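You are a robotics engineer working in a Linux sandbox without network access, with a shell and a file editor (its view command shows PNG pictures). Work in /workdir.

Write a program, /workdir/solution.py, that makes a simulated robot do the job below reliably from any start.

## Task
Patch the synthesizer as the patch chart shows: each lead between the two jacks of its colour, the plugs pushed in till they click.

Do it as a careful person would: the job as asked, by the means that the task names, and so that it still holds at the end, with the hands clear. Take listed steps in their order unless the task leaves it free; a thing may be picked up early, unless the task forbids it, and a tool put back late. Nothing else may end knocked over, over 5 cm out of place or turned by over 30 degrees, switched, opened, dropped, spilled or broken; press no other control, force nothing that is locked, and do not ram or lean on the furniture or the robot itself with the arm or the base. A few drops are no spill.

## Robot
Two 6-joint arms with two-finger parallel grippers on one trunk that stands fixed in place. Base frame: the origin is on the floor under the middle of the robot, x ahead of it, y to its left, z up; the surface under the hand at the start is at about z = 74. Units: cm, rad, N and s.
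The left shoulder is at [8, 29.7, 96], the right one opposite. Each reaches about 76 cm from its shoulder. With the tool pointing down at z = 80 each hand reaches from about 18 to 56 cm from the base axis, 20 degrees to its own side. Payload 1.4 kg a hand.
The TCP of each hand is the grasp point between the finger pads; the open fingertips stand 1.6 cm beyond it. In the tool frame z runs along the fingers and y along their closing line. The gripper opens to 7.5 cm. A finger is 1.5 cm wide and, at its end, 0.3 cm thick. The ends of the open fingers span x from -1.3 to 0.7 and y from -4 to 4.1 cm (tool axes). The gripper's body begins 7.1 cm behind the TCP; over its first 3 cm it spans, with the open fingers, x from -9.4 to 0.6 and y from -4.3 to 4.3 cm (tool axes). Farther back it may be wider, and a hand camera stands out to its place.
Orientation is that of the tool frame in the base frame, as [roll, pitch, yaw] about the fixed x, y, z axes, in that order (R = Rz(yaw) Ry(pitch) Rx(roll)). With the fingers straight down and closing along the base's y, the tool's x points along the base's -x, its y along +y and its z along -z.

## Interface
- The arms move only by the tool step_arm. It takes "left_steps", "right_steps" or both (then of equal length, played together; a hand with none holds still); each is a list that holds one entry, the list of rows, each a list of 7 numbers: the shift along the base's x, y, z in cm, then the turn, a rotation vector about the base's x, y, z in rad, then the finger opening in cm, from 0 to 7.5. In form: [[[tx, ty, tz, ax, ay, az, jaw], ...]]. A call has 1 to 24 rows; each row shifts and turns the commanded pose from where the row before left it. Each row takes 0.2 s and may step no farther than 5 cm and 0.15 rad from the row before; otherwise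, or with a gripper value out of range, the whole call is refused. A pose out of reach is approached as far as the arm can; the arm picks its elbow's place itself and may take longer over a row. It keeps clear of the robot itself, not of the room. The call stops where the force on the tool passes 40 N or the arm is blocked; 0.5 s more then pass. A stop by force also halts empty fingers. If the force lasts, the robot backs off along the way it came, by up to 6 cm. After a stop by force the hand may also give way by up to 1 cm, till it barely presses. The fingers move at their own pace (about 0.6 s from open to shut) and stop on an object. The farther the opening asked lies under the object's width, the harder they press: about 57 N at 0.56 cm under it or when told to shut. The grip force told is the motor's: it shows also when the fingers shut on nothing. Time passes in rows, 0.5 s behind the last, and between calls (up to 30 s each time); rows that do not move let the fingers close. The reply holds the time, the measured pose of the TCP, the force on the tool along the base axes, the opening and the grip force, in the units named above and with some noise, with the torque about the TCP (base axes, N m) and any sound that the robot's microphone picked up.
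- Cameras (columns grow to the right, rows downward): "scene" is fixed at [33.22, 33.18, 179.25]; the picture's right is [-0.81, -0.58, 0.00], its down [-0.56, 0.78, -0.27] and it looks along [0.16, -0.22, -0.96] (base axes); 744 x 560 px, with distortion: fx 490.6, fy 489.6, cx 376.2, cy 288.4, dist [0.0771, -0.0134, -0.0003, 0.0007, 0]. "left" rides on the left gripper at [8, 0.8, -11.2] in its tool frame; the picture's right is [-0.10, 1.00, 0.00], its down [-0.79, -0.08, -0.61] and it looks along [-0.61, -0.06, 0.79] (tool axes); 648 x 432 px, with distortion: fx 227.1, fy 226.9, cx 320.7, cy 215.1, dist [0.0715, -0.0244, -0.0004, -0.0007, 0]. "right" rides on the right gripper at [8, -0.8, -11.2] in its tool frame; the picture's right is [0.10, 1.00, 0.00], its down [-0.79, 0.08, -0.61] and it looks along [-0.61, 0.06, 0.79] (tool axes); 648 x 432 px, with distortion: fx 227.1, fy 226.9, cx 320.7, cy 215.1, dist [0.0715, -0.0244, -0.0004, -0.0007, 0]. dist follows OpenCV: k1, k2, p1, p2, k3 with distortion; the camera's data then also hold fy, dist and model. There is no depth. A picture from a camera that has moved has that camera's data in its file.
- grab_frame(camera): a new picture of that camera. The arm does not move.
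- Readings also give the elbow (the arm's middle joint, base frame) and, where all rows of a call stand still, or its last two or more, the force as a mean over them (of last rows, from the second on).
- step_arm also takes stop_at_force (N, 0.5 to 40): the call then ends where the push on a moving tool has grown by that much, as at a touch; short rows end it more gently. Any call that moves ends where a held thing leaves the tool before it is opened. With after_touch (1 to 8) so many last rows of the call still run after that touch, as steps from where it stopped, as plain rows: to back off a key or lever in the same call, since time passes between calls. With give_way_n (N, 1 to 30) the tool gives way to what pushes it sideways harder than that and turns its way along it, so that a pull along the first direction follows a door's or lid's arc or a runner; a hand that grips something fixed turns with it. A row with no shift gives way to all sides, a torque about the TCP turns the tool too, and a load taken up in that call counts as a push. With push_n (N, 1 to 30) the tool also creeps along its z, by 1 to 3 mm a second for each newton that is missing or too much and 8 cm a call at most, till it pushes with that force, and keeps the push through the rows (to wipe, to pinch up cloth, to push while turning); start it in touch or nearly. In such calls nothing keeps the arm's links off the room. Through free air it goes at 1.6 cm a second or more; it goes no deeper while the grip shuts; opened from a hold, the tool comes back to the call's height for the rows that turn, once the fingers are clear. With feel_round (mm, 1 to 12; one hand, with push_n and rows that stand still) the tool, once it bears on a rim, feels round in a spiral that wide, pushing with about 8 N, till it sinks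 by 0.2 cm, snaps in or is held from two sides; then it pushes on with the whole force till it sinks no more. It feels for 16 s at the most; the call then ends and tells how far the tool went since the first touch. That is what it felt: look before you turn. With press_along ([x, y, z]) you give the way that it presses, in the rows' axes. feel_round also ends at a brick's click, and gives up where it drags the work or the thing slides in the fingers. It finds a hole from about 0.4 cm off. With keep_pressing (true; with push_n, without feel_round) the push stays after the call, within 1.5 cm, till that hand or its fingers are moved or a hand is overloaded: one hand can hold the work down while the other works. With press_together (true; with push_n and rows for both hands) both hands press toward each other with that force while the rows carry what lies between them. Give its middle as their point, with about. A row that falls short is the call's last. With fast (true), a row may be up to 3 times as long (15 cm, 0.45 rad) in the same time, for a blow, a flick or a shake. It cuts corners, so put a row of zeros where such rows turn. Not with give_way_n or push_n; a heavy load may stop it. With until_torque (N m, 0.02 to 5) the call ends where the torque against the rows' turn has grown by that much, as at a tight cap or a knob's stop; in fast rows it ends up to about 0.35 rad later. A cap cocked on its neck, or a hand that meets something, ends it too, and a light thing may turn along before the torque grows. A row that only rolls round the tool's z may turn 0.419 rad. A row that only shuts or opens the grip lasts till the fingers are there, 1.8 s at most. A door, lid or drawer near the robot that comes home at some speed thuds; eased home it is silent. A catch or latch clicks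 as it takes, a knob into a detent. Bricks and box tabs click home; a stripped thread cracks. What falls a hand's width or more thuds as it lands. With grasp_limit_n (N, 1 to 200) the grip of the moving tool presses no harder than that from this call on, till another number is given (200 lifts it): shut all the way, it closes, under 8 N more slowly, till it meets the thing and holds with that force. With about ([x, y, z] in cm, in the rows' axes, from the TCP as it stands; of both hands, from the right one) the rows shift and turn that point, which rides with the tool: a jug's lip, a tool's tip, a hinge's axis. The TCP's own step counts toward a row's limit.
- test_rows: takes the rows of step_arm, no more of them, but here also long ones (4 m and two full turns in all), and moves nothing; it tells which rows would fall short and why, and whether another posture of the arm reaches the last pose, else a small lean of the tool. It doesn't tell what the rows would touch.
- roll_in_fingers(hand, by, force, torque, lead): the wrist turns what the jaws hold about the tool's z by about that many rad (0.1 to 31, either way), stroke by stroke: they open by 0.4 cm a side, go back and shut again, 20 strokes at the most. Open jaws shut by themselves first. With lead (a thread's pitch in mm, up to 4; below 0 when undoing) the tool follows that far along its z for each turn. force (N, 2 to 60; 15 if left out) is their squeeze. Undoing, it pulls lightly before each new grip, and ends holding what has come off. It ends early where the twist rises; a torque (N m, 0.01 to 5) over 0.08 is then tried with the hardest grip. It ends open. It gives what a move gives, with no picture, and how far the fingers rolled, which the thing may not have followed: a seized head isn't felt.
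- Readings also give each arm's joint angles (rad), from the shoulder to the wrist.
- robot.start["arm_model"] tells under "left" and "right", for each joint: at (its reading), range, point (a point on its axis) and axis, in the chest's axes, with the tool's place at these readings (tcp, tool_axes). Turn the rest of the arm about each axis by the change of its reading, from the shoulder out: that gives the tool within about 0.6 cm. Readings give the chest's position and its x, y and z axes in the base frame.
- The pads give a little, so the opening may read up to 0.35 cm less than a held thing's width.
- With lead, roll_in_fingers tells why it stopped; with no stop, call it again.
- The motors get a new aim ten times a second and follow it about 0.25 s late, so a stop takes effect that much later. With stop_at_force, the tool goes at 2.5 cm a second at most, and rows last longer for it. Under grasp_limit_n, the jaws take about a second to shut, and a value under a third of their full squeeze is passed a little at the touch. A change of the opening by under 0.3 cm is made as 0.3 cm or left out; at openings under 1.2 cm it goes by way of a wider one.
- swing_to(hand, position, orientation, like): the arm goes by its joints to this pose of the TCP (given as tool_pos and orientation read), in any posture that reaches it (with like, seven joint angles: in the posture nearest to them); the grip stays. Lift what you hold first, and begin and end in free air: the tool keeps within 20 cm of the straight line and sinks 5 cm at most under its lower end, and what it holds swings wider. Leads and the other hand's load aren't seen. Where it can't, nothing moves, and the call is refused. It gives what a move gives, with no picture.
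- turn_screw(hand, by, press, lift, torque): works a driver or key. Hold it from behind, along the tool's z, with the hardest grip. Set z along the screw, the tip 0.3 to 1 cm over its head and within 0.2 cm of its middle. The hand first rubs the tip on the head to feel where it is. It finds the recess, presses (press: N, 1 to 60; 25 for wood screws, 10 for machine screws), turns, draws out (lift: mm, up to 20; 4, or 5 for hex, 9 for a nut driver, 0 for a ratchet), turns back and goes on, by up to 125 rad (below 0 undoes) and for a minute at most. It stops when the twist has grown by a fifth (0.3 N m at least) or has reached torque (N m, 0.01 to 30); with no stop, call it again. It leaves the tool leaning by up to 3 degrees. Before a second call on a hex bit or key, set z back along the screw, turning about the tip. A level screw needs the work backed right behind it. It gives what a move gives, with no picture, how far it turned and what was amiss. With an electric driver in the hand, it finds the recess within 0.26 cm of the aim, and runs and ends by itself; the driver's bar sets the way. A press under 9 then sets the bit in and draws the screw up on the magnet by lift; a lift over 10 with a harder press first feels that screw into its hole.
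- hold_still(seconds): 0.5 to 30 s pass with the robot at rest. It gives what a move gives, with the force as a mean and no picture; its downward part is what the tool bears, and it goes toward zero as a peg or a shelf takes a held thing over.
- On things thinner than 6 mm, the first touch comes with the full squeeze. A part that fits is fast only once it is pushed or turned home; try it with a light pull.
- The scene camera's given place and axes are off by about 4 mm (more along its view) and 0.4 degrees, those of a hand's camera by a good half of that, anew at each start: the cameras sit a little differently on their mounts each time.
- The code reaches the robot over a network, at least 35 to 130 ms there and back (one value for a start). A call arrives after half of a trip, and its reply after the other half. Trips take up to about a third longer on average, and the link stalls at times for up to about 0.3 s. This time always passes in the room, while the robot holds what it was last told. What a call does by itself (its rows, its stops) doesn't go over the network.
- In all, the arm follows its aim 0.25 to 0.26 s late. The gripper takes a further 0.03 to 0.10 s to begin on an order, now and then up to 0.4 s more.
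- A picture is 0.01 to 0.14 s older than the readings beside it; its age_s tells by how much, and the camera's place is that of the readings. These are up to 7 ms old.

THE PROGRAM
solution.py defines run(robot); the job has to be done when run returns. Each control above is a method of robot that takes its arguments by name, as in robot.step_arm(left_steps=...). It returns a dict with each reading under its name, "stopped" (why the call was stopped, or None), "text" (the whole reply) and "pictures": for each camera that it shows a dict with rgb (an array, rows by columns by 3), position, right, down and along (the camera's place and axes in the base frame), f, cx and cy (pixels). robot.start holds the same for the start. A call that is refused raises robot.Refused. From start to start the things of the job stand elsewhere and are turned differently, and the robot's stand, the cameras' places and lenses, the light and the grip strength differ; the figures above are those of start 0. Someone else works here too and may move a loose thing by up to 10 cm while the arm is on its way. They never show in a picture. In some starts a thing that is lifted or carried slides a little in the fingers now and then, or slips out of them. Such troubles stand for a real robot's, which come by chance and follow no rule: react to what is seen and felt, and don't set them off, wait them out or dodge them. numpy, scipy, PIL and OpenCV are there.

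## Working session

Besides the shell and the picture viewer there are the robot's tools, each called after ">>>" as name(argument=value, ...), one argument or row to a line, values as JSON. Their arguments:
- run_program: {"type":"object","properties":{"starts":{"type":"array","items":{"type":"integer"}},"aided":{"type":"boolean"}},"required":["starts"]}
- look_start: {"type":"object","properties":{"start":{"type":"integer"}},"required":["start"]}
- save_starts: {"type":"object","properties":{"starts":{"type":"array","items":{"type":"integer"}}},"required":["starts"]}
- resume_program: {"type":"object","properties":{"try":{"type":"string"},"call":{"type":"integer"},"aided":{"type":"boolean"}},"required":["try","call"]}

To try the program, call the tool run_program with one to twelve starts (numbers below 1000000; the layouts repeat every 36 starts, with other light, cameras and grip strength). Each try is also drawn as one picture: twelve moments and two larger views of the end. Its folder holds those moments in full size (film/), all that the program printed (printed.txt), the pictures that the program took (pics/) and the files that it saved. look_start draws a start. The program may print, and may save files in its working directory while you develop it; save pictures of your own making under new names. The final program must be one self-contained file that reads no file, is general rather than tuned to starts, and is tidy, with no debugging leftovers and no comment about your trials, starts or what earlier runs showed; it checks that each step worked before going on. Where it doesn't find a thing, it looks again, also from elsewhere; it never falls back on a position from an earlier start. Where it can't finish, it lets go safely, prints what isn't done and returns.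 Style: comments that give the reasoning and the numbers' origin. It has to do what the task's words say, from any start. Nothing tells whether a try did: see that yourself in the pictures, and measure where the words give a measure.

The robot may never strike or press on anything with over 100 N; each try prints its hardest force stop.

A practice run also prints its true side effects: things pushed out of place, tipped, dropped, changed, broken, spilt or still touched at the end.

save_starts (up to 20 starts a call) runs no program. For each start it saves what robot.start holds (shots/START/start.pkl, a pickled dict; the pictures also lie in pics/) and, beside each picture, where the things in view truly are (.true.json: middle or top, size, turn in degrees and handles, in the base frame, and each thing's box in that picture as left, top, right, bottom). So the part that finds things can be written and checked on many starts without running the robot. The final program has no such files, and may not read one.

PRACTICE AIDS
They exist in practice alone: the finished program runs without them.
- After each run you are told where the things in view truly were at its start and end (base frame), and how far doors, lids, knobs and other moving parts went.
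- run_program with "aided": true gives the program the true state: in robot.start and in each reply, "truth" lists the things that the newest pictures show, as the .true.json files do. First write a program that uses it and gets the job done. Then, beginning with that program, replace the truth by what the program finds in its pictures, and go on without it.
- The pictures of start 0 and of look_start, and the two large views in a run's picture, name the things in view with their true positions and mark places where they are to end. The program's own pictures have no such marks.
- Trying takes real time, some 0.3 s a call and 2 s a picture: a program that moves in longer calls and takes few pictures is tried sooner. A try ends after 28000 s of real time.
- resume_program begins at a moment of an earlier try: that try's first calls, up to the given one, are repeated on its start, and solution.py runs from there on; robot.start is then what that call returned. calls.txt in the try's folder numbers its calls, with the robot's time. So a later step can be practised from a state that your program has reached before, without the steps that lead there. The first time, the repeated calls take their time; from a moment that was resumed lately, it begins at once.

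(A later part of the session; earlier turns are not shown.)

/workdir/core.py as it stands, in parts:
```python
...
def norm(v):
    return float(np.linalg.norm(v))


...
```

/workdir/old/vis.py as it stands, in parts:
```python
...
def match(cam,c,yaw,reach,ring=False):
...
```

```bash
cd /workdir && sed -n 290,530p src/h_job.py; cat dbg.py ev.sh seg.sh pp.py hov.py ed.py
```

```text
            hand.midline += 0.5 * (np.clip(hand.plug.middle[1], -0.4, 0.4) - hand.midline)

    def inspect(self, hand, colour, spot):
        """Shows the held plug to the other hand's camera, above the spot, and fits it to both views."""
        rig, helper = self.rig, self.other(hand)
        place = np.array([max(spot[0], 39), spot[1], PANEL_Z + 23])
        pose = handover(hand, helper, place, hand.plug, pin_grip())[0]
        rig.go({hand: pose, helper: beside(helper, spot, 103)})
        plug = hand.plug.under(pose)
        heading = np.arctan2(plug.way[1], plug.way[0]) + SIDE[hand.name] * rad(100)
        rig.go({helper: facing(helper, plug.tip, 24, heading)})
        views, guess, axes = [rig.look(hand), rig.look(helper)], hand.plug.under(hand.pose), hand.pose.R
        plug, rating = fit_plug([HeldSight(view, colour, guess.middle, (0, 3.8)) for view in views], guess,
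                                doubts([0.5, 0.1, 0.5], [0.2, 0.02, 0.2], axes, axes))
        trace(views, [(plug, rating)] * len(views), guess)
        log('inspected', round(rating, 2), hand.pose.local(plug.tip), hand.plug.tip, plug.way @ axes, hand.plug.way)
        if made_out(colour, rating):
            hand.plug = flat(plug.under(hand.pose.inverse()), hand.midline)
        rig.go({helper: beside(helper, spot, 103)})

    # ------------------------------------------------------------ plugging in

    def panel_view(self, hand):
        """A picture of the hand's camera, its pose set right by the jacks in view."""
        view = self.rig.look(hand)
        seen = fit_panel(view, self.panel, (0.5, 0.02))
        if seen:
            hand.drift = seen[0].pose * view.pose.inverse()
        log('drift', len(seen[1]) if seen else 'no panel', hand.drift.at(hand.pose.p) - hand.pose.p)
        view = view.moved(hand.drift * view.pose)
        view.tool = hand.drift * view.tool
        return view

    def push(self, hand):
        """Pushes the plug down, and harder as long as it sinks. True once it has clicked."""
        top = hand.pose.p[2]
        for force in (10, 20, 27):
            before = hand.pose.p[2]
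            self.rig.press(hand, force, 7)
            log('push', force, round(top - hand.pose.p[2], 2))
            if 'snap' in self.rig.heard:
                return True
            self.check_holds()
            if self.rig.stopped or force > 10 and before - hand.pose.p[2] < 0.3 and top - hand.pose.p[2] < 1.5:
                break
        return False

    def push_anew(self, hand, tip):
        """A plug that is well in stands by itself. If it goes no farther, the fingertips have met
        the panel or a cable, or it is wedged askew: the fingers take it anew and higher up."""
        rig = self.rig
        standing = by_tip(hand.drift.inverse().at(tip), -UP)
        for rise in (0.6, 0.3):
            rig.press(hand, 1, 4)
            rig.grip(hand, 2.2)
            pose = hand.pose.shifted(rise * UP)
            rig.go({hand: pose}, speed=3)
            rig.settle(hand, pose, 0.15)
            hand.plug = flat(standing.under(hand.pose.inverse()), hand.midline)
            rig.grip(hand, 0)
            self.check_holds()
            rig.press(hand, 27, 12)
            log('pushed again', rig.heard)
            if 'snap' in rig.heard:
                return True
        return False

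    def peck(self, hand, colour, spot):
        """Sets the tip down on the jack till it goes in. True once it has clicked.
        Each descent is long and straight, as friction makes the tip wander where a joint turns back."""
        rig, outward = self.rig, rot_z(bearing(hand.name, spot))
        overshoot = outward @ [0.1, 0, 0]    # the arm yields outward as it bears on the panel
        hand.drift = SAME
        for offset in PECKS:
            target = spot + outward @ [*offset, 0]
            rig.go({hand: upright(hand, hand.plug, hand.drift.inverse().at(target + 4 * UP))}, speed=10)
            for height in (2, 0.5):
                view = self.panel_view(hand)
                if height == 2:
                    self.follow_slide(hand, colour, view)
                error = target - overshoot + height * UP - view.tool.at(hand.plug.tip)
                rig.go({hand: hand.aim.shifted(error)}, speed=5)
            if self.push(hand):
                log('PECK snap', offset, ((hand.drift * hand.pose).at(hand.plug.tip) - spot) @ outward)
                return True
            view = self.panel_view(hand)
            tip = view.tool.at(hand.plug.tip)
            depth = spot[2] - tip[2]
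            log('PECK', offset, (tip - spot) @ outward, 'last error', error @ outward)
            if depth > 1.2:
                return self.push_anew(hand, spot - depth * UP)
            # The tip lies on the panel, which tells what the camera can't: its place along the line of sight.
            overshoot += 0.6 * (tip - target) * [1, 1, 0]
            ray = tip - view.pose.p
            hand.plug = Plug(hand.plug.middle + ray * depth / ray[2] @ view.tool.R, hand.plug.way)
        return False

    def insert(self, hand, colour):
        rig, helper = self.rig, self.other(hand)
        jack = max((jack for jack in self.patch[colour] if jack not in self.seated),
                   key=lambda jack: norm(self.spot(jack) - shoulder(hand.name)))
        spot, heading = self.spot(jack), bearing(hand.name, self.spot(jack))
        if hand.pose.p[2] > 115:
            rig.go({hand: Pose(spot + 45 * UP - 4 * level(heading), tool(heading, rad(80))), helper: beside(helper, spot, 112)})
            rig.go({hand: placed(tool(heading, rad(50)), hand.plug.tip, spot + 17 * UP), helper: beside(helper, spot, 101)})
        elif self.doubted:
            self.inspect(hand, colour, spot)
        aside = beside(helper, spot, 94) if helper.hold else waiting(helper)
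        rig.go({hand: upright(hand, hand.plug, spot + 8 * UP), helper: aside})
        self.doubted = True
        if not self.peck(hand, colour, spot):
            raise Trouble(f'the plug does not click into {jack_name(jack)}')
        self.seated[jack], self.doubted = colour, False
        rig.press(hand, 1, 4)
        self.release(hand, 2.8)
        # Up till the cable is out from between the fingers.
        clear = [hand.aim.shifted(16 * UP - back * level(heading)) for back in (0, 3, 6, 9)]
        rig.go({hand: first_reachable(hand, clear)}, speed=10)

    def unplug(self, colour):
        """Draws a lead's first plug again: its second one can be caught only while it hangs."""
        rig, hand = self.rig, self.inserters(colour)[0]
        jack = next(jack for jack in self.patch[colour] if jack in self.seated)
        grip, spot = barrel_grip(self.lean_for(hand, colour)), self.spot(jack) - PIN_LENGTH * UP
        park(rig, self.other(hand))
        hand.jaw, hand.plug = 3, grip
        rig.go({hand: upright(hand, grip, spot + 20 * UP)}, straight=False, bows={hand: 8 * UP})
        rig.go({hand: upright(hand, grip, spot + 6 * UP)})
        hand.drift = SAME
        self.panel_view(hand)
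        pose = upright(hand, grip, hand.drift.inverse().at(spot))
        rig.go({hand: pose}, speed=5)
        rig.settle(hand, pose, 0.15)
        rig.grip(hand, 0)
        if not between(hand.width, ON_BARREL):
            self.release(hand, 3)
            raise Trouble('the fingers missed the barrel')
        hand.hold = 'barrel'
        del self.seated[jack]
        rig.go({hand: hand.aim.shifted(7 * UP)}, speed=3)

    # ------------------------------------------------------------ one lead

    def step(self, colour):
        """Does what comes next for this lead, going by what the hands hold."""
        self.check_holds()
        holds = {hand.hold: hand for hand in self.hands}
        busy = [hand for hand in self.hands if hand.hold]
        first_in = any(jack in self.seated for jack in self.patch[colour])
        inserters = self.inserters(colour)
        if not busy:
            (self.unplug if first_in else self.pick)(colour)
        elif 'barrel' in holds and (first_in or 'pin' in holds):
            self.insert(holds['barrel'], colour)
        elif len(busy) == 2:
            self.let_go(holds.get('across') or inserters[0], colour)
        elif 'pin' in holds and (first_in or holds[None] in inserters):
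            self.take(holds[None], colour)
        else:
            self.catch(busy[0], colour)

    def recover(self):
        """Finds out what the hands still hold and takes them clear of the work."""
        rig = self.rig
        rig.wait(1)
        for hand in self.hands:
            if not (hand.hold and hand.width > ON_PIN[0]):
                self.release(hand, max(hand.jaw, 3))
            pose = hand.pose.shifted(np.clip(93 - hand.pose.p[2], 0, 9) * UP)
            if hand.pose.p[2] < 92 and hand.leeway(pose) > 0.02:
                rig.move({hand: pose}, speed=8)

    def patch_lead(self, colour):
        self.troubles = 0
        while not all(jack in self.seated for jack in self.patch[colour]):
            try:
                mark(self, colour)
                self.step(colour)
            except Trouble as trouble:
                print(f'{colour} lead: {trouble}')
                self.troubles += 1
                if self.troubles > 4:
                    raise
                self.recover()

    # ------------------------------------------------------------ the whole patch

    def put_down(self):
        """Lays what the hands hold on the table beside the synthesizer, or on it if the lead is too short."""
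        rig = self.rig
        for hand in sorted(self.hands, key=lambda hand: hand.pose.p[2]):
            if not hand.hold:
                continue
            spot = self.panel.at([2, SIDE[hand.name] * (HALF + 7), TABLE - PANEL_Z])
            pose = upright(hand, Plug(hand.plug.middle, [0.2, 0, 1]), spot + 2 * UP)
            rig.move({hand: pose.shifted(12 * UP)})
            rig.move({hand: pose}, speed=5, stop_at_force=15)
            self.release(hand, 4)
            rig.move({hand: hand.aim.shifted(12 * UP)})

    def open_leads(self):
        """Near rows first: the hand leans toward the robot, over the plugs that are already in."""
        left = [colour for colour, jacks in self.patch.items() if not all(jack in self.seated for jack in jacks)]
        return sorted(left, key=lambda colour: -sum(row for _, row in self.patch[colour]))

    def prepare(self):
        for last in (False, False, True):
            try:
                self.panel = survey(self.rig)
                self.patch = self.read_patch()
                return
            except Trouble as trouble:
                if last:
                    raise
                print(f'{trouble}; looking again')

    def patch_all(self):
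        for _ in range(3):
            for colour in self.open_leads():
                try:
                    self.patch_lead(colour)
                except Trouble:
                    self.recover()
                    self.put_down()


def run(robot):
    job = Job(Rig(robot))
    try:
        job.prepare()
        job.patch_all()
    except (Trouble, robot.Refused) as trouble:
        print(f'stopped: {trouble}')
    park(job.rig)
    if not job.patch:
        print('not done: no lead is patched')
    for colour in job.open_leads():
        print(f'not done: the {colour} lead,', ' to '.join(jack_name(jack) for jack in job.patch[colour]))
import sys,pickle,time,os
sys.path.insert(0,'/workdir')
import numpy as np
np.set_printoptions(precision=2,suppress=True,linewidth=170)
class Wrap:
    """logs every call to log.txt"""
    def __init__(s,robot):
        s.r=robot; s.start=robot.start; s.Refused=robot.Refused; s.n=0; s.f=open('log.txt','w',buffering=1); s.truth=robot.start.get('truth'); s.t=0
        sys.stdout=s.f
    def __getattr__(s,name):
        def f(**kw):
            r=getattr(s.r,name)(**kw); s.n+=1
            if 'truth' in r: s.truth=r['truth']
            if 't' in r:
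                s.t=r['t']
                ex={k[:40]:str(v)[:130] for k,v in r.items() if not any(k.endswith(e) for e in ['tool_pos','orientation','ft_force','wrist_torque','grip_width','grasp_force','joint angles','elbow',"tool's z of",'mean force']) and k not in ('text','t','pictures','truth','chest position','chest axes') and v is not None}
                hs=[h for h in ('left','right') if h+'_steps' in kw] or ['left','right']
                print(f"  #{s.n} {r['t']}",*[f"{h[0]}:{r[h+'_tool_pos']} F{r[h+'_ft_force']} w{r[h+'_grip_width']}" for h in hs],{k:v for k,v in kw.items() if 'steps' not in k} or '',ex or '')
            else: print(f'  #{s.n}',name,kw)
            return r
        return f
def say(*a): print(*a,file=sys.__stdout__); print(*a)
def save(obj,name): pickle.dump(obj,open(name,'wb'))
def state(rig,robot,name,*more):
    save((robot.n,{n:{k:v for k,v in h.__dict__.items()} for n,h in rig.hands.items()},rig.scene_pose,more),name+'.pkl'); print('STATE',name,robot.n)
def restore(robot,f):
    import core
    n,hs,sp,more=pickle.load(open(f,'rb'))
    rig=object.__new__(core.Rig); rig.robot=robot; rig.scene_pose=sp; rig.hands={}; robot.n=n
    for k,d in hs.items(): h=object.__new__(core.Hand); h.__dict__=d; rig.hands[k]=h
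    return (rig,)+more
def precal(rig,k):
    p,hs,rig.scene_pose=pickle.load(open(f'/workdir/cal{k}.pkl','rb'))
    for n,(o,m) in hs.items(): rig.hands[n].offsets,rig.hands[n].mount=o,m
    return p
def plugs(robot,colour):
    return sorted([np.array(t['centre']) for t in robot.truth if t['name']==colour+' plug'],key=lambda c:c[2])
def startno(): return int(os.getcwd().split('start')[-1])
def keep(view,name):
    import cv2
    save((view.pose,{k:v for k,v in view.picture.items()},getattr(view,'reading',None),getattr(getattr(view,'hand',None),'name',None)),name+'.view')
def getview(f):
    import core
    pose,pic,reading,hand=pickle.load(open(f,'rb')); v=core.View(pic,pose); v.reading=reading; v.handname=hand; return v
def tile(ims,cols,out):
    import cv2
    H=max(i.shape[0] for i in ims); W=max(i.shape[1] for i in ims)
    ims=[cv2.copyMakeBorder(np.ascontiguousarray(i),0,H-i.shape[0],0,W-i.shape[1],0) for i in ims]
    while len(ims)%cols: ims.append(np.zeros_like(ims[0]))
    cv2.imwrite(out,np.vstack([np.hstack(ims[k:k+cols]) for k in range(0,len(ims),cols)])[...,::-1],[1,90])
def draw(im,view,plug,k=1,col=(0,255,255),off=(0,0)):
    import core,cv2
    s=object.__new__(core.Sight); s.view=view
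    for u in (core.RIM@s.anchors(plug.middle[None],plug.way[None]))[0]:
        cv2.circle(im,tuple(int(round(x)) for x in ((u-off+.5)*k-.5)*16),8 if k<2 else 14,col,-1,cv2.LINE_AA,4)
def zoom(view,plugs,text='',half=50,k=3):
    import cv2
    c=np.clip(view.pixel(plugs[0].middle+plugs[0].way*0.9),half,np.array(view.rgb.shape[1::-1])-half).astype(int)-half
    im=cv2.resize(view.rgb[c[1]:c[1]+2*half,c[0]:c[0]+2*half],None,fx=k,fy=k,interpolation=cv2.INTER_CUBIC)
    for p,col in zip(plugs,[(0,255,255),(255,255,0),(255,0,0)]): draw(im,view,p,k,col,c)
    cv2.putText(im,text,(3,12),0,0.42,(255,255,0),1); return im
def loadpic(f):
    import json,cv2
    p=json.load(open(f[:-4]+'.json')); p['rgb']=cv2.imread(f)[...,::-1].copy(); return p
ZOOMS=[]
def hook(robot):
    import core
    def trace(views,fits,guess):
        for v,(p,r) in zip(views,fits):
            ZOOMS.append(zoom(v,[p],f'#{robot.n} {v.hand.name[0] if v.hand else "s"} {r:.2f}',45,2.5))
            os.makedirs('z',exist_ok=True); import cv2; cv2.imwrite(f'z/{robot.n:04d}_{len(ZOOMS):03d}.jpg',ZOOMS[-1][...,::-1])
    core.trace=trace; core.mark=lambda job,c: dump(job,robot,c)
def dump(job,robot,name):
    r=job.rig.robot; job.rig.robot=None
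    os.makedirs('st',exist_ok=True); save((robot.n,job),f'st/{robot.n}.pkl'); job.rig.robot=r; print('STATE',name,robot.n,[(h.name,h.hold) for h in job.hands],'t',robot.t,'real',round(time.time()-T0))
def undump(robot,f):
    n,job=pickle.load(open(f,'rb')); job.rig.robot=robot; robot.n=n; return job
T0=time.time()
def quick(robot,k):
    import core
    rig=core.Rig(robot); job=core.Job(rig); job.panel=precal(rig,k); job.chart=pickle.load(open(f'/workdir/data/{k}_chartpose.pkl','rb'))
    job.patch=dict(red=[(0,0),(1,2)],yellow=[(0,1),(3,0)],green=[(0,2),(2,2)],blue=[(1,1),(4,1)],pink=[(1,0),(2,0)],purple=[(2,1),(4,0)],orange=[(3,1),(5,2)],white=[(5,0),(4,2)])
    for n in rig.grey: rig.grey[n]=core.table_chroma(getview(f'/workdir/data/{k}_{n if n=="scene" else n+"0"}.view'),job.panel)
    return job
def picat(spec,n):
    import glob
    d='/workdir/runs/'+spec.replace('.','_start')
    pics=[f for f in sorted(glob.glob(d+'/pics/*.png'),key=lambda f:int(f.split('/')[-1].split('_')[0])) if '/000_' not in f]
    calls=[int(l.split()[0]) for l in open(d+'/calls.txt') if 'grab_frame' in l]
    k=next((i for i,c in enumerate(calls) if c>=int(n)),len(calls)-1)
    return pics[k] if len(pics)==len(calls) else (pics[k],len(pics),len(calls))
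#!/bin/bash
# events only
for d in "$@"; do echo -n "== ${d##*start}"
grep -E "^STATE|lead:|^PECK|^pushed|^caught|^inspected|stopped': '[^s]|force on|heard': '[^s]|out of reach|not done|^stopped|again" $d/log.txt | awk '/^STATE/{if($2!=c){printf "\n[%s #%s t%d] ",substr($2,1,3),$3,$(NF-2)}; c=$2; n=$3; next} /^caught/{if($2<0.45)printf "c%s ",$2; next} /^PECK snap/{printf "S "; next} /^PECK/{printf "p"; next} /^  #/{s=$0; sub(/.*(stopped|heard|out of reach)/,"",s); match($0,/(heard|stopped|out of reach).*/); printf "<%s %s> ",$1,substr($0,RSTART,70); next} {s=$0; gsub(/ +/," ",s); printf "<#%s %s> ",n,substr(s,1,70)}'; echo; done
#!/bin/bash
# seg.sh run.start from to
awk -v a=$2 -v b=$3 '/^  #/{n=substr($1,2)+0} n>=a&&n<=b' runs/${1/./_start}/log.txt | sed -E "s/ F\[[^]]*\]//g; s/, 'press_along': \[0, 0, -1\]//; s/  +/ /g; s/grab_frame \{'camera': '(.)[a-z]*'\}/pic \1/" | cut -c1-${4:-170}
# pictures taken at given call numbers: pp.py dir:n,n,n dir:n ...
import sys,glob,re,cv2
from dbg import tile
ims=[]
for a in sys.argv[1:]:
    if ':' not in a: continue
    d,ns=a.split(':'); d='runs/'+d.replace('.','_start')
    pics=[f for f in sorted(glob.glob(d+'/pics/*.png'),key=lambda f:int(f.split('/')[-1].split('_')[0])) if '/000_' not in f]
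    calls=[int(l.split()[0]) for l in open(d+'/calls.txt') if 'grab_frame' in l]
    for n in ns.split(','):
        k=next((i for i,c in enumerate(calls) if c>=int(n)),len(calls)-1); im=cv2.imread(pics[k])[...,::-1].copy()
        if 'scene' not in pics[k]: im=im[:330,100:540].copy()
        else: im=im[130:460,150:590].copy()
        cv2.putText(im,f'{a.split(":")[0]} #{calls[k]} {pics[k].split("_")[-1][0]}',(3,14),0,0.5,(255,255,0),1); ims.append(im)
tile(ims,min(4,len(ims)),'v/a.jpg')
# last hover picture of each first (or second) insertion
import sys,glob,re,cv2
from dbg import *
which=sys.argv[1]; ims=[]
for spec in sys.argv[2:]:
    d='runs/'+spec.replace('.','_start'); L=open(d+'/log.txt').read().split('\n'); n=0; first=False; last=None; ev=[]
    for l in L:
        m=re.match(r'  #(\d+)',l)
        if m:
            n=int(m.group(1))
            if 'grab_frame' in l: last=n
            if ("'pop'" in l or 'left the tool' in l) and ev: ev[-1][3]='POP'
        if l.startswith('STATE'): first="'pin'" in l and "'barrel'" in l; col=l.split()[1]
        if l.startswith('PECK snap') or l.startswith('pushed again snap'): ev.append([last,first,col,''])
    for n,first,col,pop in ev:
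        if first!=(which=='1'): continue
        im=cv2.imread(picat(spec,n))[...,::-1][110:400,120:520]; im=np.uint8(255*(im/255.)**0.65); im=cv2.resize(im,None,fx=0.66,fy=0.66,interpolation=cv2.INTER_AREA)
        cv2.putText(im,f'{spec} #{n} {pop}',(3,14),0,0.5,(255,0,0) if pop else (255,255,0),2 if pop else 1); ims.append(im)
tile(ims,7,'v/a.jpg')
def sub(f,a,b,n=1):
    f='/workdir/src/'+f; s=open(f).read(); assert s.count(a)>=1,(f,a); open(f,'w').write(s.replace(a,b) if n==0 else s.replace(a,b,n))
def block(f,start,end,new):
    f='/workdir/src/'+f; s=open(f).read(); i=s.index(start); j=s.index(end,i+len(start)) if end else len(s); open(f,'w').write(s[:i]+new+s[j:])
```

```bash
cd /workdir && ./ev.sh runs/029_start* | cut -c1-420
```

```text
== 0
[pin #0 t0] S S 
[pur #80 t122] S S 
[yel #164 t251] pp<#212 pushed again snap> S 
[whi #262 t395] p<#311 pushed again snap> S 
[blu #352 t533] S 
== 1
[gre #0 t0] ppp<#46 pushed again > <#46 pushed again > <#46 green lead: the plug does not click into SEQ TICK> <#89 inspected 1.13 [ 5.21 0.05 -0.84] [1.37 0.11 4.5 ] [ 0.95 0. -0.3 ] [ > <#89 green lead: the right hand cannot reach [38. -7. 92.]> <#95 green lead: the left hand cannot reach [ 33. -6. 110.]> 
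== 10
[pin #0 t0] S pppppppp<#69 pink lead: the plug does not click into LFO SINE> <#137 inspected 0.78 [ 2.2 -0.02 4.04] [ 2.63 -0. 4.48] [ 0.74 -0.02 0.67] [> p<#159 stopped': 'stopped in row 7 (right hand): the force on the tool passed> <#137 pushed again > <#166 stopped': 'stopped in row 4 (right hand): the force on the tool passed> <#137 pushed again > <#137 pink lead: the plug does not click into LFO SINE> <#169 insp
== 11
[gre #0 t0] pS pS 
[ora #102 t144] S S 
[red #185 t280] <#213 red lead: the plug hangs out of reach> S S 
[whi #292 t444] S pp<#363 pushed again snap> 
[blu #391 t586] S 
== 2
[pin #0 t0] S ppp<#69 pushed again > <#69 pushed again > <#69 pink lead: the plug does not click into LFO SINE> <#111 inspected 1.13 [1.12 0.02 5.93] [2.03 0.07 5.63] [0.39 0. 0.92] [ 0.45> S 
[pur #127 t186] S S 
[yel #210 t315] S S 
[whi #293 t444] S S 
[blu #376 t573] 
== 3
[gre #0 t0] S S 
[ora #81 t125] S p<#158 pushed again snap> 
[red #177 t267] pS S 
[whi #289 t451] p<#346 pushed again snap> ppppp<#376 pushed again > <#376 pushed again > <#376 white lead: the plug does not click into FILTER OUT> 
== 4
[pin #0 t0] S pS 
[pur #88 t127] p<#154 pushed again snap> <#176 heard': 'pop'}> 
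== 5
[gre #0 t0] <#0 green lead: the fingers missed the barrel> <#13 green lead: the fingers missed the barrel> <#35 green lead: the plug is not where it was seen> 
== 6
[pin #0 t0] S S 
[pur #82 t123] S <#144 heard': 'pop'}> 
== 7
[gre #0 t0] <#4 out of reach, approached as f': 'row 1 (row 1: joint 4 at its end (1 i> <#0 green lead: a move fell short (out of reach)> <#8 out of reach, approached as f': 'row 3 (row 3: joint 4 at its end (1 i> S S 
[ora #91 t139] S S 
[red #178 t277] S p<#252 pushed again snap> 
[whi #270 t430] p<#320 pushed again snap> S 
[blu #364 t574] S <#427 heard': 'pop'}> 
== 8
[pin #0 t0] pS <#69 heard': 'pop'}> 
== 9
[gre #0 t0] S pppp<#69 pushed again snap> 
[ora #112 t157] pS S 
[red #206 t297] S <#286 red lead: a move fell short (stopped in row 10 (right hand): the held > <#293 heard': 'pop'}> <#290 red lead: the fingers missed the barrel> 
```

```bash
cd /workdir && grep -h "^PECK" runs/029_start*/log.txt | awk '{print}' | cut -c1-100 | head -120; ./seg.sh 029.1 36 90 150
```

```text
PECK snap (0, 0) [ 0.06  0.   -3.42]
PECK snap (0, 0) [-0.12  0.02 -3.5 ]
PECK snap (0, 0) [-0.29  0.04 -3.59]
PECK snap (0, 0) [-0.17  0.02 -3.36]
PECK (0, 0) [-0.3   0.14 -0.13] last error [-0.17 -0.09 -1.89]
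PECK (0, 0) [ 0.04 -0.08 -2.43] last error [-0.07  0.   -1.88]
PECK snap (0, 0) [-0.05 -0.03 -3.42]
PECK (0, 0) [ 0.02  0.12 -3.33] last error [-0.04 -0.03 -1.47]
PECK snap (0, 0) [ 0.01  0.25 -3.58]
PECK snap (0, 0) [-0.27  0.02 -3.15]
PECK (0, 0) [ 0.39 -0.17  0.31] last error [ 0.    0.16 -1.43]
PECK (0, 0) [ 0.48  0.13 -0.13] last error [-0.1   0.07 -1.57]
PECK (-0.2, 0) [ 2.45 -0.14 -2.19] last error [-0.11  0.12 -1.57]
PECK snap (0, 0) [-0.24 -0.01 -3.29]
PECK (0, 0) [ 0.03 -0.   -0.25] last error [ 0.1  -0.14 -1.53]
PECK (0, 0) [ 0.08  0.13 -0.14] last error [-0.   -0.1  -1.82]
PECK (-0.2, 0) [-0.35 -0.19  0.07] last error [-0.15 -0.26 -1.94]
PECK (0.2, 0) [0.14 0.05 0.25] last error [-0.06 -0.24 -1.7 ]
PECK (0, 0.2) [-0.09  0.25 -0.22] last error [-0.02 -0.14 -1.98]
PECK (0, -0.2) [-0.12 -0.28 -0.2 ] last error [-0.11 -0.   -1.83]
PECK (-0.45, 0) [-0.41 -0.02  0.03] last error [-0.01 -0.15 -1.85]
PECK (0.45, 0) [ 0.61  0.06 -0.16] last error [-0.15 -0.18 -1.85]
PECK (0, 0) [ 3.08 -0.08 -3.49] last error [ 0.07 -0.19 -1.56]
PECK (0, 0) [-0.06  0.16  1.33] last error [-0.06 -0.21 -1.42]
PECK (0, 0) [ 0.01 -0.08  0.1 ] last error [ 0.09 -0.33 -1.82]
PECK (-0.2, 0) [ 0.08  0.14 -1.99] last error [ 0.14 -0.39 -1.95]
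PECK (0, 0) [-0.16 -0.1   0.21] last error [-0.16 -0.12 -2.01]
PECK snap (0, 0) [ 0.02 -0.04 -3.58]
PECK (0, 0) [ 0.07 -0.07  0.07] last error [-0.08  0.07 -1.4 ]
PECK snap (0, 0) [-0.07 -0.1  -3.37]
PECK snap (0, 0) [-0.29  0.   -3.22]
PECK snap (0, 0) [-0.23  0.09 -3.19]
PECK snap (0, 0) [-0.25 -0.11 -3.19]
PECK snap (0, 0) [-0.4  -0.13 -3.31]
PECK snap (0, 0) [-0.2   0.07 -3.26]
PECK (0, 0) [0.09 0.06 0.24] last error [ 0.17 -0.07 -1.48]
PECK (0, 0) [ 0.08  0.13 -1.21] last error [ 0.06  0.03 -1.88]
PECK snap (0, 0) [-0.22 -0.04 -3.41]
PECK snap (0, 0) [-0.4   0.   -3.26]
PECK (0, 0) [-0.05 -0.17 -0.14] last error [ 0.08 -0.06 -1.54]
PECK (0, 0) [0.11 0.1  0.1 ] last error [-0.12  0.28 -1.72]
PECK (-0.2, 0) [ 0.02  0.19 -1.42] last error [-0.44 -0.38 -1.86]
PECK snap (0, 0) [ 0.11  0.05 -3.26]
PECK snap (0, 0) [-0.33  0.01 -3.46]
PECK snap (0, 0) [-0.14  0.   -3.27]
PECK snap (0, 0) [-0.4   0.03 -3.42]
PECK snap (0, 0) [-0.19 -0.02 -3.26]
PECK snap (0, 0) [-0.22  0.09 -3.18]
PECK snap (0, 0) [-0.27  0.03 -3.08]
PECK snap (0, 0) [-0.09  0.04 -3.26]
PECK snap (0, 0) [ 0.23  0.03 -3.42]
PECK snap (0, 0) [ 0.08 -0.08 -3.72]
PECK (0, 0) [ 0.18 -0.03 -1.73] last error [-0.01 -0.02 -1.53]
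PECK (0, 0) [-0.19 -0.   -0.15] last error [ 0.01 -0.02 -1.48]
PECK snap (0, 0) [-0.01 -0.11 -3.45]
PECK snap (0, 0) [-0.13  0.05 -3.15]
PECK (0, 0) [-0.07  0.   -3.02] last error [ 0.15 -0.09 -1.45]
PECK (0, 0) [ 0.15 -0.01 -0.37] last error [ 0.02  0.01 -1.53]
PECK (0, 0) [-0.59  0.07  0.89] last error [-0.05 -0.02 -1.71]
PECK (-0.2, 0) [-0.16 -0.09 -0.43] last error [ 0.   -0.09 -1.91]
PECK (0.2, 0) [ 0.37  0.03 -0.04] last error [-0.07 -0.03 -1.7 ]
PECK (0, 0.2) [-0.04  0.03 -2.86] last error [ 0.06 -0.02 -1.78]
PECK snap (0, 0) [-0.2   0.04 -3.27]
PECK (0, 0) [ 0.06  0.09 -0.09] last error [ 0.18 -0.19 -1.42]
PECK snap (0, 0) [-0.24 -0.08 -3.26]
PECK (0, 0) [-0.28 -0.05 -1.98] last error [-0.13 -0.1  -1.47]
PECK snap (0, 0) [-0.05  0.03 -3.57]
PECK snap (0, 0) [ 0.08 -0.   -3.41]
PECK snap (0, 0) [-0.28  0.1  -3.32]
PECK snap (0, 0) [-0.09  0.01 -3.35]
PECK snap (0, 0) [-0.35  0.08 -3.11]
PECK snap (0, 0) [-0.09  0.06 -3.31]
PECK snap (0, 0) [-0.11 -0.01 -3.08]
PECK snap (0, 0) [-0.04  0.05 -3.53]
PECK (0, 0) [-0.37  0.15 -3.37] last error [-0.05 -0.05 -1.45]
PECK (0, 0) [-0.17  0.03 -1.54] last error [-0.08 -0.08 -1.41]
PECK snap (0, 0) [-0.28  0.03 -3.28]
PECK snap (0, 0) [-0.08  0.04 -3.33]
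PECK (0, 0) [-0.04 -0.05  0.19] last error [-0.13 -0.05 -1.78]
PECK snap (0, 0) [-0.15  0.08 -3.32]
PECK snap (0, 0) [ 0.02  0.13 -3.55]
PECK (0, 0) [-0.19  0.03  0.15] last error [-0.07  0.04 -1.36]
PECK (0, 0) [ 0.03 -0.08  0.16] last error [-0.22 -0.01 -1.87]
PECK (-0.2, 0) [-0.24 -0.1   0.  ] last error [ 0.03  0.14 -1.89]
PECK (0.2, 0) [ 0.23  0.13 -2.79] last error [ 0.13  0.06 -1.8 ]
PECK (0, 0) [-0.06 -0.05 -0.18] last error [-0.12  0.1  -1.65]
PECK snap (0, 0) [-0.05 -0.04 -3.35]
PECK snap (0, 0) [-0.07 -0.16 -3.32]
PECK snap (0, 0) [ 0.   -0.14 -3.28]
 #36 pic l
 #37 66.9 l:[41.23, 6.13, 122.75] w5.01 
 #38 pic l
locate 1.17 [ 46.15 -9.49 114.36] [ 0.51 0.01 -0.86]
 #39 69.3 l:[51.74, 0.11, 117.15] w5.01 
 #40 pic l
 #41 pic l
 #42 pic l
locate 1.06 [ 46.29 -9.61 114.36] [ 0.51 0.01 -0.86]
locate 1.07 [ 46.31 -9.58 114.36] [ 0.51 0.01 -0.86]
locate 1.07 [ 46.31 -9.59 114.36] [ 0.51 0.01 -0.86]
swing 0.01827145934371616
 #43 72.4 l:[45.12, -2.27, 113.05] w5.01 
 #44 pic l
locate 1.02 [ 46.11 -9.67 114.61] [ 0.51 0.04 -0.86]
moved [-0.17 0.05 0.26] lean 111.98043652686422
 #45 74.5 l:[47.25, -8.76, 113.19] w5.01 
 #46 75.9 l:[47.35, -8.79, 113.12] w0.5 
caught 0.5
STATE green 46 [('left', 'pin'), ('right', 'barrel')] t 75.9 real 196
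 #47 79.4 l:[31.65, 10.42, 111.54] w0.5 r:[34.96, -8.14, 124.03] w1.26 
 #48 81.5 l:[31.54, 10.61, 100.81] w0.5 r:[35.9, -7.38, 100.39] w1.26 
 #49 83.1 l:[31.56, 10.62, 93.77] w0.5 r:[37.7, -5.91, 92.24] w1.26 
 #50 84.2 r:[37.72, -5.88, 88.29] w1.26 
 #51 pic r
drift 9 [-0.29 0.02 -0.18]
slide 1.03 [-0.08 0.11 -0.06]
 #52 85.5 r:[37.93, -6.06, 86.26] w1.26 
 #53 pic r
drift 11 [-0.23 0.03 -0.21]
 #54 86.8 r:[37.94, -5.88, 84.82] w1.26 
 #55 88.9 r:[37.84, -5.93, 84.59] w1.25 {'push_n': 10} 
push 10 0.23
 #56 90.9 r:[38.1, -5.71, 84.42] w1.26 {'push_n': 20} 
push 20 0.4
 #57 pic r
drift 11 [-0.05 -0.07 -0.03]
PECK (0, 0) [ 0.39 -0.17 0.31] last error [ 0. 0.16 -1.43]
 #58 92.4 r:[37.57, -6.09, 88.73] w1.26 
 #59 pic r
drift 9 [-0.19 -0.2 -0.12]
slide 1.09 [-0.02 -0.01 -0.01]
 #60 94.0 r:[37.36, -6.08, 86.71] w1.26 
 #61 pic r
drift 11 [-0.12 -0.14 -0.22]
 #62 95.3 r:[37.19, -6.02, 85.07] w1.26 
 #63 97.3 r:[37.15, -6.05, 84.53] w1.26 {'push_n': 10} 
push 10 0.54
 #64 99.4 r:[37.71, -5.74, 84.25] w1.26 {'push_n': 20} 
push 20 0.81
 #65 pic r
drift 11 [-0.1 -0.05 -0.04]
PECK (0, 0) [ 0.48 0.13 -0.13] last error [-0.1 0.07 -1.57]
 #66 100.8 r:[37.48, -6.18, 88.64] w1.26 
 #67 pic r
drift 8 [-0.38 0.06 -0.07]
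slide 0.98 [0.06 0.03 0.04]
 #68 102.4 r:[37.34, -6.49, 86.57] w1.26 
 #69 pic r
drift 11 [-0.23 -0.01 -0.19]
 #70 103.7 r:[37.29, -6.46, 84.95] w1.26 
 #71 105.8 r:[37.28, -6.44, 84.26] w1.26 {'push_n': 10} 
push 10 0.69
 #72 108.0 r:[37.81, -5.99, 83.85] w1.26 {'push_n': 20} 
push 20 1.09
 #73 110.0 r:[39.24, -4.95, 81.99] w1.26 {'push_n': 27} 
push 27 2.92
 #74 pic r
drift 8 [-0.03 0.01 -0.01]
PECK (-0.2, 0) [ 2.45 -0.14 -2.19] last error [-0.11 0.12 -1.57]
 #75 111.7 r:[39.0, -5.12, 82.04] w1.26 {'push_n': 1} 
 #76 113.0 r:[37.53, -6.16, 81.34] w2.18 
 #77 113.8 r:[37.68, -5.99, 81.28] w2.18 
 #78 114.7 r:[37.48, -6.12, 81.62] w2.18 
 #79 115.5 r:[37.52, -6.14, 81.85] w2.18 
 #80 117.3 r:[37.44, -6.16, 81.86] w1.26 
 #81 120.3 r:[37.49, -6.14, 80.62] w1.26 {'push_n': 27} 
pushed again 
 #82 121.8 r:[37.55, -6.12, 81.16] w1.26 {'push_n': 1} 
 #83 123.0 r:[37.56, -6.13, 81.19] w2.18 
 #84 123.9 r:[37.6, -5.99, 81.44] w2.18 
 #85 124.8 r:[37.59, -6.02, 81.49] w2.18 
 #86 126.2 r:[37.56, -6.13, 81.55] w1.26 
 #87 129.3 r:[37.65, -6.0, 80.72] w1.26 {'push_n': 27} 
pushed again 
green lead: the plug does not click into SEQ TICK
 #88 130.9 l:[31.53, 10.64, 93.67] w0.5 r:[37.72, -6.03, 80.72] w1.26 {'seconds': 1.0} 
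 #89 133.0 r:[37.7, -5.97, 90.41] w1.26 
STATE green 89 [('left', 'pin'), ('right', 'barrel')] t 133.0 real 422
 #90 135.6 l:[31.63, 10.62, 102.64] w0.5 r:[38.47, -5.37, 102.78] w1.26 
```

```bash
cd /workdir && python3 pp.py 029.1:53,57,65,69,74,91,92,96 && ./seg.sh 029.1 89 110 150
```

```text
 #89 133.0 r:[37.7, -5.97, 90.41] w1.26 
STATE green 89 [('left', 'pin'), ('right', 'barrel')] t 133.0 real 422
 #90 135.6 l:[31.63, 10.62, 102.64] w0.5 r:[38.47, -5.37, 102.78] w1.26 
 #91 138.4 l:[32.17, 6.04, 102.33] w0.5 
 #92 pic r
 #93 pic l
inspected 1.13 [ 5.21 0.05 -0.84] [1.37 0.11 4.5 ] [ 0.95 0. -0.3 ] [ 0.44 -0. 0.9 ]
 #94 141.4 l:[31.61, 10.51, 102.72] w0.5 
green lead: the right hand cannot reach [38. -7. 92.]
 #95 143.1 l:[31.62, 10.53, 102.72] w0.5 r:[38.49, -5.41, 102.83] w1.26 {'seconds': 1.0} 
STATE green 95 [('left', 'pin'), ('right', 'barrel')] t 143.1 real 453
 #96 144.7 l:[31.62, 10.53, 102.72] w0.5 r:[32.05, -2.17, 102.95] w1.26 
green lead: the left hand cannot reach [ 33. -6. 110.]
 #97 146.3 l:[31.62, 10.53, 102.72] w0.5 r:[32.06, -2.18, 102.94] w1.26 {'seconds': 1.0} 
STATE green 97 [('left', 'pin'), ('right', 'barrel')] t 146.3 real 464
gave up troubles
 #98 pic s
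 #99 pic l
 #100 pic r
done 146.3 470 0
```

View /workdir/v/a.jpg

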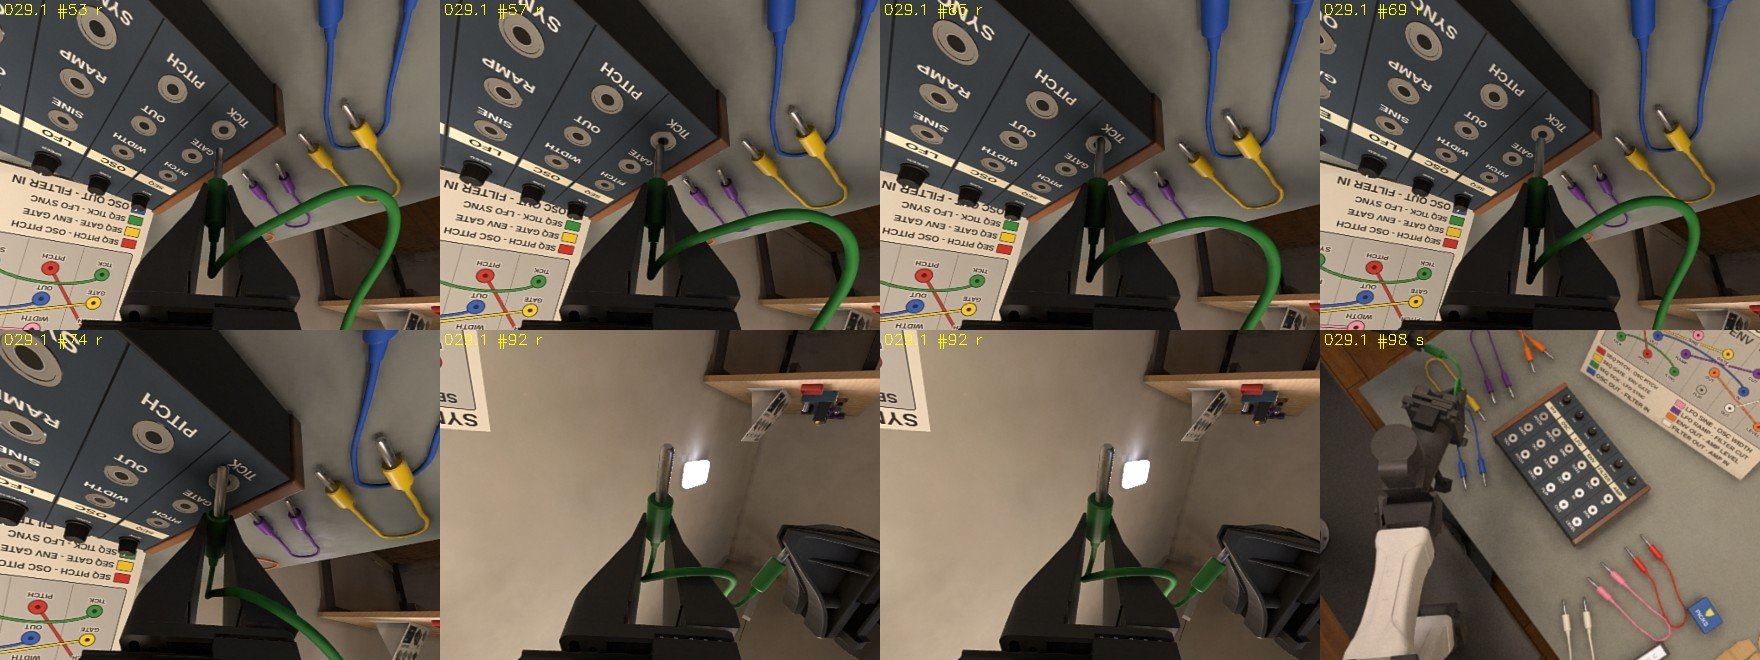

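```bash
cd /workdir && cat > z1.py <<'E'
import sys,glob,re,numpy as np
rows=[]
for d in sorted(sum([glob.glob(a) for a in sys.argv[1:]],[])):
    cur=[];pos=[];last=None;col=''
    for l in open(d+'/log.txt'):
        if l.startswith('STATE'): col=l.split()[1]
        m=re.match(r'  #(\d+) [\d.]+ ([lr]):\[([^\]]*)\]',l)
        if m:
            p=np.array(eval(m.group(3))); n=int(m.group(1))
            if 'push_n' not in l: last=p; h=m.group(2)
            else: now=p
        if l.startswith('push '):
            sh=np.array([6,30 if h=='l' else -30]); o=(last[:2]-sh)/np.linalg.norm(last[:2]-sh); dd=now[:2]-last[:2]
            cur.append((float(l.split()[2]),dd@o,dd@[-o[1],o[0]]))
        if l.startswith('PECK'):
            v=re.findall(r'\[([^\]]*)\]',l)[0]
            rows.append((cur[0][0],f"{d[5:].replace('_start','.'):7s}#{n:<4d}{col[:3]} {h} "+' | '.join(f'{a:4.2f} {b:5.2f} {c:5.2f}' for a,b,c in cur).ljust(52)+(' SNAP ' if 'snap' in l else ' ---- ')+v)); cur=[]
for r in sorted(rows): print(r[1])
E
python3 z1.py 'runs/029_start*'
```

```text
029.10 #182 pin r 0.01  0.03  0.03 | 0.14 -0.03  0.13                  ---- -0.06  0.16  1.33
029.1  #56  gre r 0.23 -0.11  0.02 | 0.40  0.23  0.04                  ----  0.39 -0.17  0.31
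029.10 #101 pin r 0.30 -0.07 -0.00 | 0.48 -0.09 -0.01                  ---- 0.14 0.05 0.25
029.11 #371 whi r 0.31 -0.03  0.03 | 0.48  0.15  0.03                  ---- 0.09 0.06 0.24
029.11 #60  gre r 0.31 -0.00  0.06 | 0.55 -0.07 -0.01                  ---- -0.16 -0.1   0.21
029.3  #392 whi r 0.42 -0.04 -0.02 | 0.56  0.05 -0.03                  ---- -0.59  0.07  0.89
029.0  #222 yel l 0.45 -0.06 -0.03 | 0.68 -0.09 -0.07                  ---- -0.3   0.14 -0.13
029.11 #91  gre r 0.45 -0.06 -0.02 | 0.64 -0.09 -0.03                  ----  0.07 -0.07  0.07
029.8  #56  pin r 0.49 -0.07 -0.01 | 0.68 -0.06 -0.01                  ---- -0.04 -0.05  0.19
029.1  #64  gre r 0.54 -0.05  0.00 | 0.81  0.58 -0.09                  ----  0.48  0.13 -0.13
029.10 #93  pin r 0.58 -0.03 -0.09 | 0.74 -0.09 -0.07                  ---- -0.35 -0.19  0.07
029.10 #190 pin r 0.62 -0.12 -0.01 | 0.74 -0.16 -0.01                  ----  0.01 -0.08  0.1 
029.2  #85  pin r 0.64  0.02  0.09 | 0.80 -0.02  0.07                  ---- 0.11 0.1  0.1 
029.9  #85  gre r 0.64  0.01 -0.01 | 0.77 -0.04 -0.04                  ----  0.03 -0.08  0.16
029.9  #93  gre r 0.67 -0.05  0.04 | 0.80 -0.08  0.03                  ---- -0.24 -0.1   0.  
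029.1  #73  gre r 0.69  0.00  0.02 | 1.09  0.70  0.06 | 2.92  2.47  0.03 ----  2.45 -0.14 -2.19
029.10 #125 pin r 0.69 -0.07 -0.02 | 0.84 -0.09  0.04                  ---- -0.41 -0.02  0.03
029.9  #77  gre r 0.71 -0.04  0.05 | 0.86 -0.05  0.02                  ---- -0.19  0.03  0.15
029.10 #85  pin r 0.72 -0.03  0.00 | 0.84 -0.05  0.05                  ----  0.08  0.13 -0.14
029.10 #109 pin r 0.73 -0.06  0.02 | 0.87 -0.12  0.00                  ---- -0.09  0.25 -0.22
029.3  #408 whi r 0.74 -0.00  0.01 | 0.85 -0.02  0.00                  ----  0.37  0.03 -0.04
029.9  #171 ora l 0.77 -0.03 -0.01 | 0.92 -0.09  0.01                  ---- -0.06 -0.05 -0.18
029.3  #384 whi r 0.78 -0.04  0.02 | 0.85  0.09 -0.03                  ----  0.15 -0.01 -0.37
029.10 #133 pin r 0.80 -0.01  0.04 | 0.95 -0.08  0.00                  ----  0.61  0.06 -0.16
029.3  #144 ora l 0.80 -0.02  0.05 | 3.52  0.30 -0.00 | 4.17  0.24 -0.04 SNAP  0.08 -0.08 -3.72
029.4  #77  pin r 0.80  0.07 -0.01 | 0.97  0.04 -0.01                  ----  0.06  0.09 -0.09
029.10 #117 pin r 0.82 -0.02  0.10 | 1.02 -0.05  0.07                  ---- -0.12 -0.28 -0.2 
029.3  #257 red l 0.83 -0.03 -0.03 | 1.04 -0.08  0.02                  ---- -0.19 -0.   -0.15
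029.2  #77  pin r 0.86 -0.02 -0.10 | 1.02 -0.05 -0.02                  ---- -0.05 -0.17 -0.14
029.3  #400 whi r 0.95 -0.02  0.00 | 1.09 -0.02 -0.02                  ---- -0.16 -0.09 -0.43
029.10 #77  pin r 1.01 -0.01 -0.02 | 1.16 -0.04 -0.01                  ----  0.03 -0.   -0.25
029.11 #380 whi r 1.49  0.15  0.03 | 1.74  0.13  0.04 | 2.06  0.08 -0.03 ----  0.08  0.13 -1.21
029.10 #199 pin r 1.56  0.07  0.09 | 2.14  0.01  0.13 | 2.81  0.03  0.17 ----  0.08  0.14 -1.99
029.2  #94  pin r 1.57  0.18  0.00 | 1.92  0.13  0.04 | 2.40  0.24  0.09 ----  0.02  0.19 -1.42
029.7  #361 whi r 1.59 -0.15 -0.02 | 2.26 -0.16 -0.00 | 3.82 -0.20 -0.03 SNAP -0.28  0.03 -3.28
029.10 #151 pin r 1.70  0.85  0.05 | 3.75  2.20 -0.01 | 4.26  2.61  0.00 ----  3.08 -0.08 -3.49
029.7  #331 whi r 1.85 -0.11  0.04 | 2.13 -0.16  0.02 | 2.36 -0.12  0.01 ---- -0.17  0.03 -1.54
029.2  #269 yel l 1.89 -0.14 -0.10 | 3.35 -0.16 -0.09 | 3.92 -0.21 -0.10 SNAP -0.4   0.03 -3.42
029.3  #167 ora l 1.89  0.12 -0.05 | 2.59  0.09 -0.09 | 2.78  0.06 -0.07 ----  0.18 -0.03 -1.73
029.3  #417 whi r 1.90 -0.02 -0.13 | 3.09 -0.04 -0.06 | 3.30 -0.13 -0.08 ---- -0.04  0.03 -2.86
029.0  #231 yel l 1.93 -0.08  0.04 | 2.73 -0.13  0.02 | 3.38 -0.17  0.03 ----  0.04 -0.08 -2.43
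029.0  #140 pur l 1.95  0.11 -0.09 | 2.89  0.03 -0.09 | 3.74 -0.00 -0.13 SNAP -0.29  0.04 -3.59
029.2  #124 pin r 1.96 -0.03  0.01 | 3.83  0.10  0.08                  SNAP  0.11  0.05 -3.26
029.8  #65  pin r 1.97 -0.07  0.02 | 2.74 -0.11  0.02 | 3.88 -0.16  0.04 SNAP -0.15  0.08 -3.32
029.2  #56  pin r 2.01 -0.05  0.10 | 3.02 -0.08  0.09 | 3.74 -0.15  0.08 SNAP -0.4   0.   -3.26
029.4  #165 pur r 2.01 -0.13  0.05 | 2.62 -0.18  0.05 | 2.94 -0.19  0.03 ---- -0.28 -0.05 -1.98
029.2  #373 whi r 2.05 -0.12  0.04 | 3.58 -0.18  0.00                  SNAP -0.27  0.03 -3.08
029.0  #415 blu l 2.07 -0.11 -0.12 | 3.64 -0.18 -0.09                  SNAP -0.27  0.02 -3.15
029.2  #353 whi r 2.07 -0.06  0.05 | 3.05 -0.13  0.10 | 3.76 -0.17  0.10 SNAP -0.22  0.09 -3.18
029.11 #350 whi r 2.08 -0.12 -0.00 | 3.62 -0.19  0.02                  SNAP -0.2   0.07 -3.26
029.11 #289 red l 2.09 -0.09  0.03 | 3.34 -0.14  0.06 | 3.83 -0.24 -0.00 SNAP -0.4  -0.13 -3.31
029.7  #238 red r 2.09  0.12  0.07 | 3.87  0.11  0.09                  SNAP -0.04  0.05 -3.53
029.4  #85  pin r 2.10  0.04 -0.00 | 3.57 -0.02 -0.02                  SNAP -0.24 -0.08 -3.26
029.2  #185 pur l 2.12 -0.02 -0.02 | 3.20 -0.08 -0.05 | 3.92 -0.12 -0.08 SNAP -0.33  0.01 -3.46
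029.7  #154 ora l 2.13 -0.02 -0.14 | 3.84 -0.06 -0.11                  SNAP -0.09  0.06 -3.31
029.3  #78  gre r 2.15  0.23  0.08 | 3.88  0.20  0.07                  SNAP  0.23  0.03 -3.42
029.6  #141 pur l 2.15 -0.06 -0.02 | 3.79 -0.13 -0.05                  SNAP -0.28  0.1  -3.32
029.11 #99  gre r 2.16 -0.01  0.04 | 3.70 -0.10  0.01                  SNAP -0.07 -0.1  -3.37
029.7  #175 ora l 2.16  0.07 -0.14 | 3.60  0.01 -0.16                  SNAP -0.11 -0.01 -3.08
029.3  #286 red l 2.18 -0.00  0.04 | 3.59 -0.02  0.03                  SNAP -0.13  0.05 -3.15
029.11 #453 blu l 2.19  0.10 -0.02 | 2.80  0.03 -0.04 | 3.97 -0.02 -0.08 SNAP -0.22 -0.04 -3.41
029.0  #55  pin r 2.21  0.07  0.02 | 3.87  0.03  0.00                  SNAP  0.06  0.   -3.42
029.10 #57  pin r 2.21 -0.09  0.05 | 3.75 -0.15  0.02                  SNAP -0.24 -0.01 -3.29
029.7  #424 blu l 2.21  0.05 -0.02 | 3.75  0.00  0.00                  SNAP -0.08  0.04 -3.33
029.7  #88  gre r 2.21 -0.09  0.04 | 3.61 -0.16  0.06                  SNAP -0.35  0.08 -3.11
029.9  #56  gre r 2.21  0.20  0.12 | 4.17  0.15  0.10                  SNAP  0.02  0.13 -3.55
029.2  #290 yel l 2.22  0.00  0.01 | 3.67 -0.02  0.01                  SNAP -0.19 -0.02 -3.26
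029.3  #57  gre r 2.22  0.03  0.11 | 3.80 -0.00  0.09                  SNAP -0.09  0.04 -3.26
029.9  #180 ora l 2.22  0.06 -0.05 | 2.87 -0.00 -0.06 | 3.99 -0.06 -0.10 SNAP -0.05 -0.04 -3.35
029.9  #102 gre r 2.23  0.04 -0.07 | 2.85 -0.01 -0.12 | 3.75 -0.06 -0.06 ----  0.23  0.13 -2.79
029.0  #161 pur l 2.24  0.02 -0.02 | 3.80 -0.04 -0.00                  SNAP -0.17  0.02 -3.36
029.11 #267 red l 2.25 -0.04 -0.05 | 3.71 -0.10 -0.05                  SNAP -0.25 -0.11 -3.19
029.9  #203 ora l 2.27  0.16 -0.04 | 2.82  0.09 -0.08 | 3.94  0.05 -0.11 SNAP -0.07 -0.16 -3.32
029.11 #161 ora l 2.28 -0.04 -0.04 | 3.86 -0.13 -0.07                  SNAP -0.29  0.   -3.22
029.0  #259 yel l 2.29  0.06 -0.08 | 3.93  0.02 -0.07                  SNAP -0.05 -0.03 -3.42
029.0  #77  pin r 2.29 -0.09  0.10 | 3.91 -0.15  0.03                  SNAP -0.12  0.02 -3.5 
029.11 #182 ora l 2.29 -0.04 -0.08 | 3.76 -0.05 -0.06                  SNAP -0.23  0.09 -3.19
029.3  #265 red l 2.29  0.00  0.00 | 3.97 -0.03 -0.01                  SNAP -0.01 -0.11 -3.45
029.2  #207 pur l 2.30  0.11 -0.07 | 3.76  0.06 -0.10                  SNAP -0.14  0.   -3.27
029.4  #55  pin r 2.30 -0.07  0.02 | 3.80 -0.14  0.05                  SNAP -0.2   0.04 -3.27
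029.9  #283 red l 2.31  0.08 -0.12 | 3.87  0.04 -0.14                  SNAP  0.   -0.14 -3.28
029.6  #57  pin r 2.32  0.04 -0.01 | 3.29 -0.01  0.03 | 4.05 -0.03  0.07 SNAP -0.05  0.03 -3.57
029.7  #67  gre r 2.32  0.12  0.06 | 3.84  0.07  0.06                  SNAP -0.09  0.01 -3.35
029.11 #69  gre r 2.35 -0.11  0.04 | 3.33 -0.17  0.02 | 4.14 -0.21  0.05 SNAP  0.02 -0.04 -3.58
029.6  #79  pin r 2.36  0.08 -0.02 | 4.01  0.04 -0.06                  SNAP  0.08 -0.   -3.41
029.3  #357 whi r 2.40 -0.07  0.03 | 3.27 -0.12  0.05 | 3.97 -0.16  0.08 ---- -0.07  0.   -3.02
029.7  #261 red r 2.40 -0.10  0.01 | 3.05 -0.18  0.01 | 3.95 -0.22  0.06 ---- -0.37  0.15 -3.37
029.0  #322 whi r 2.53  0.01  0.10 | 4.05 -0.03  0.06 | 4.14 -0.04  0.06 ----  0.02  0.12 -3.33
029.0  #349 whi r 2.69  0.13  0.03 | 4.16  0.08  0.09                  SNAP  0.01  0.25 -3.58
```

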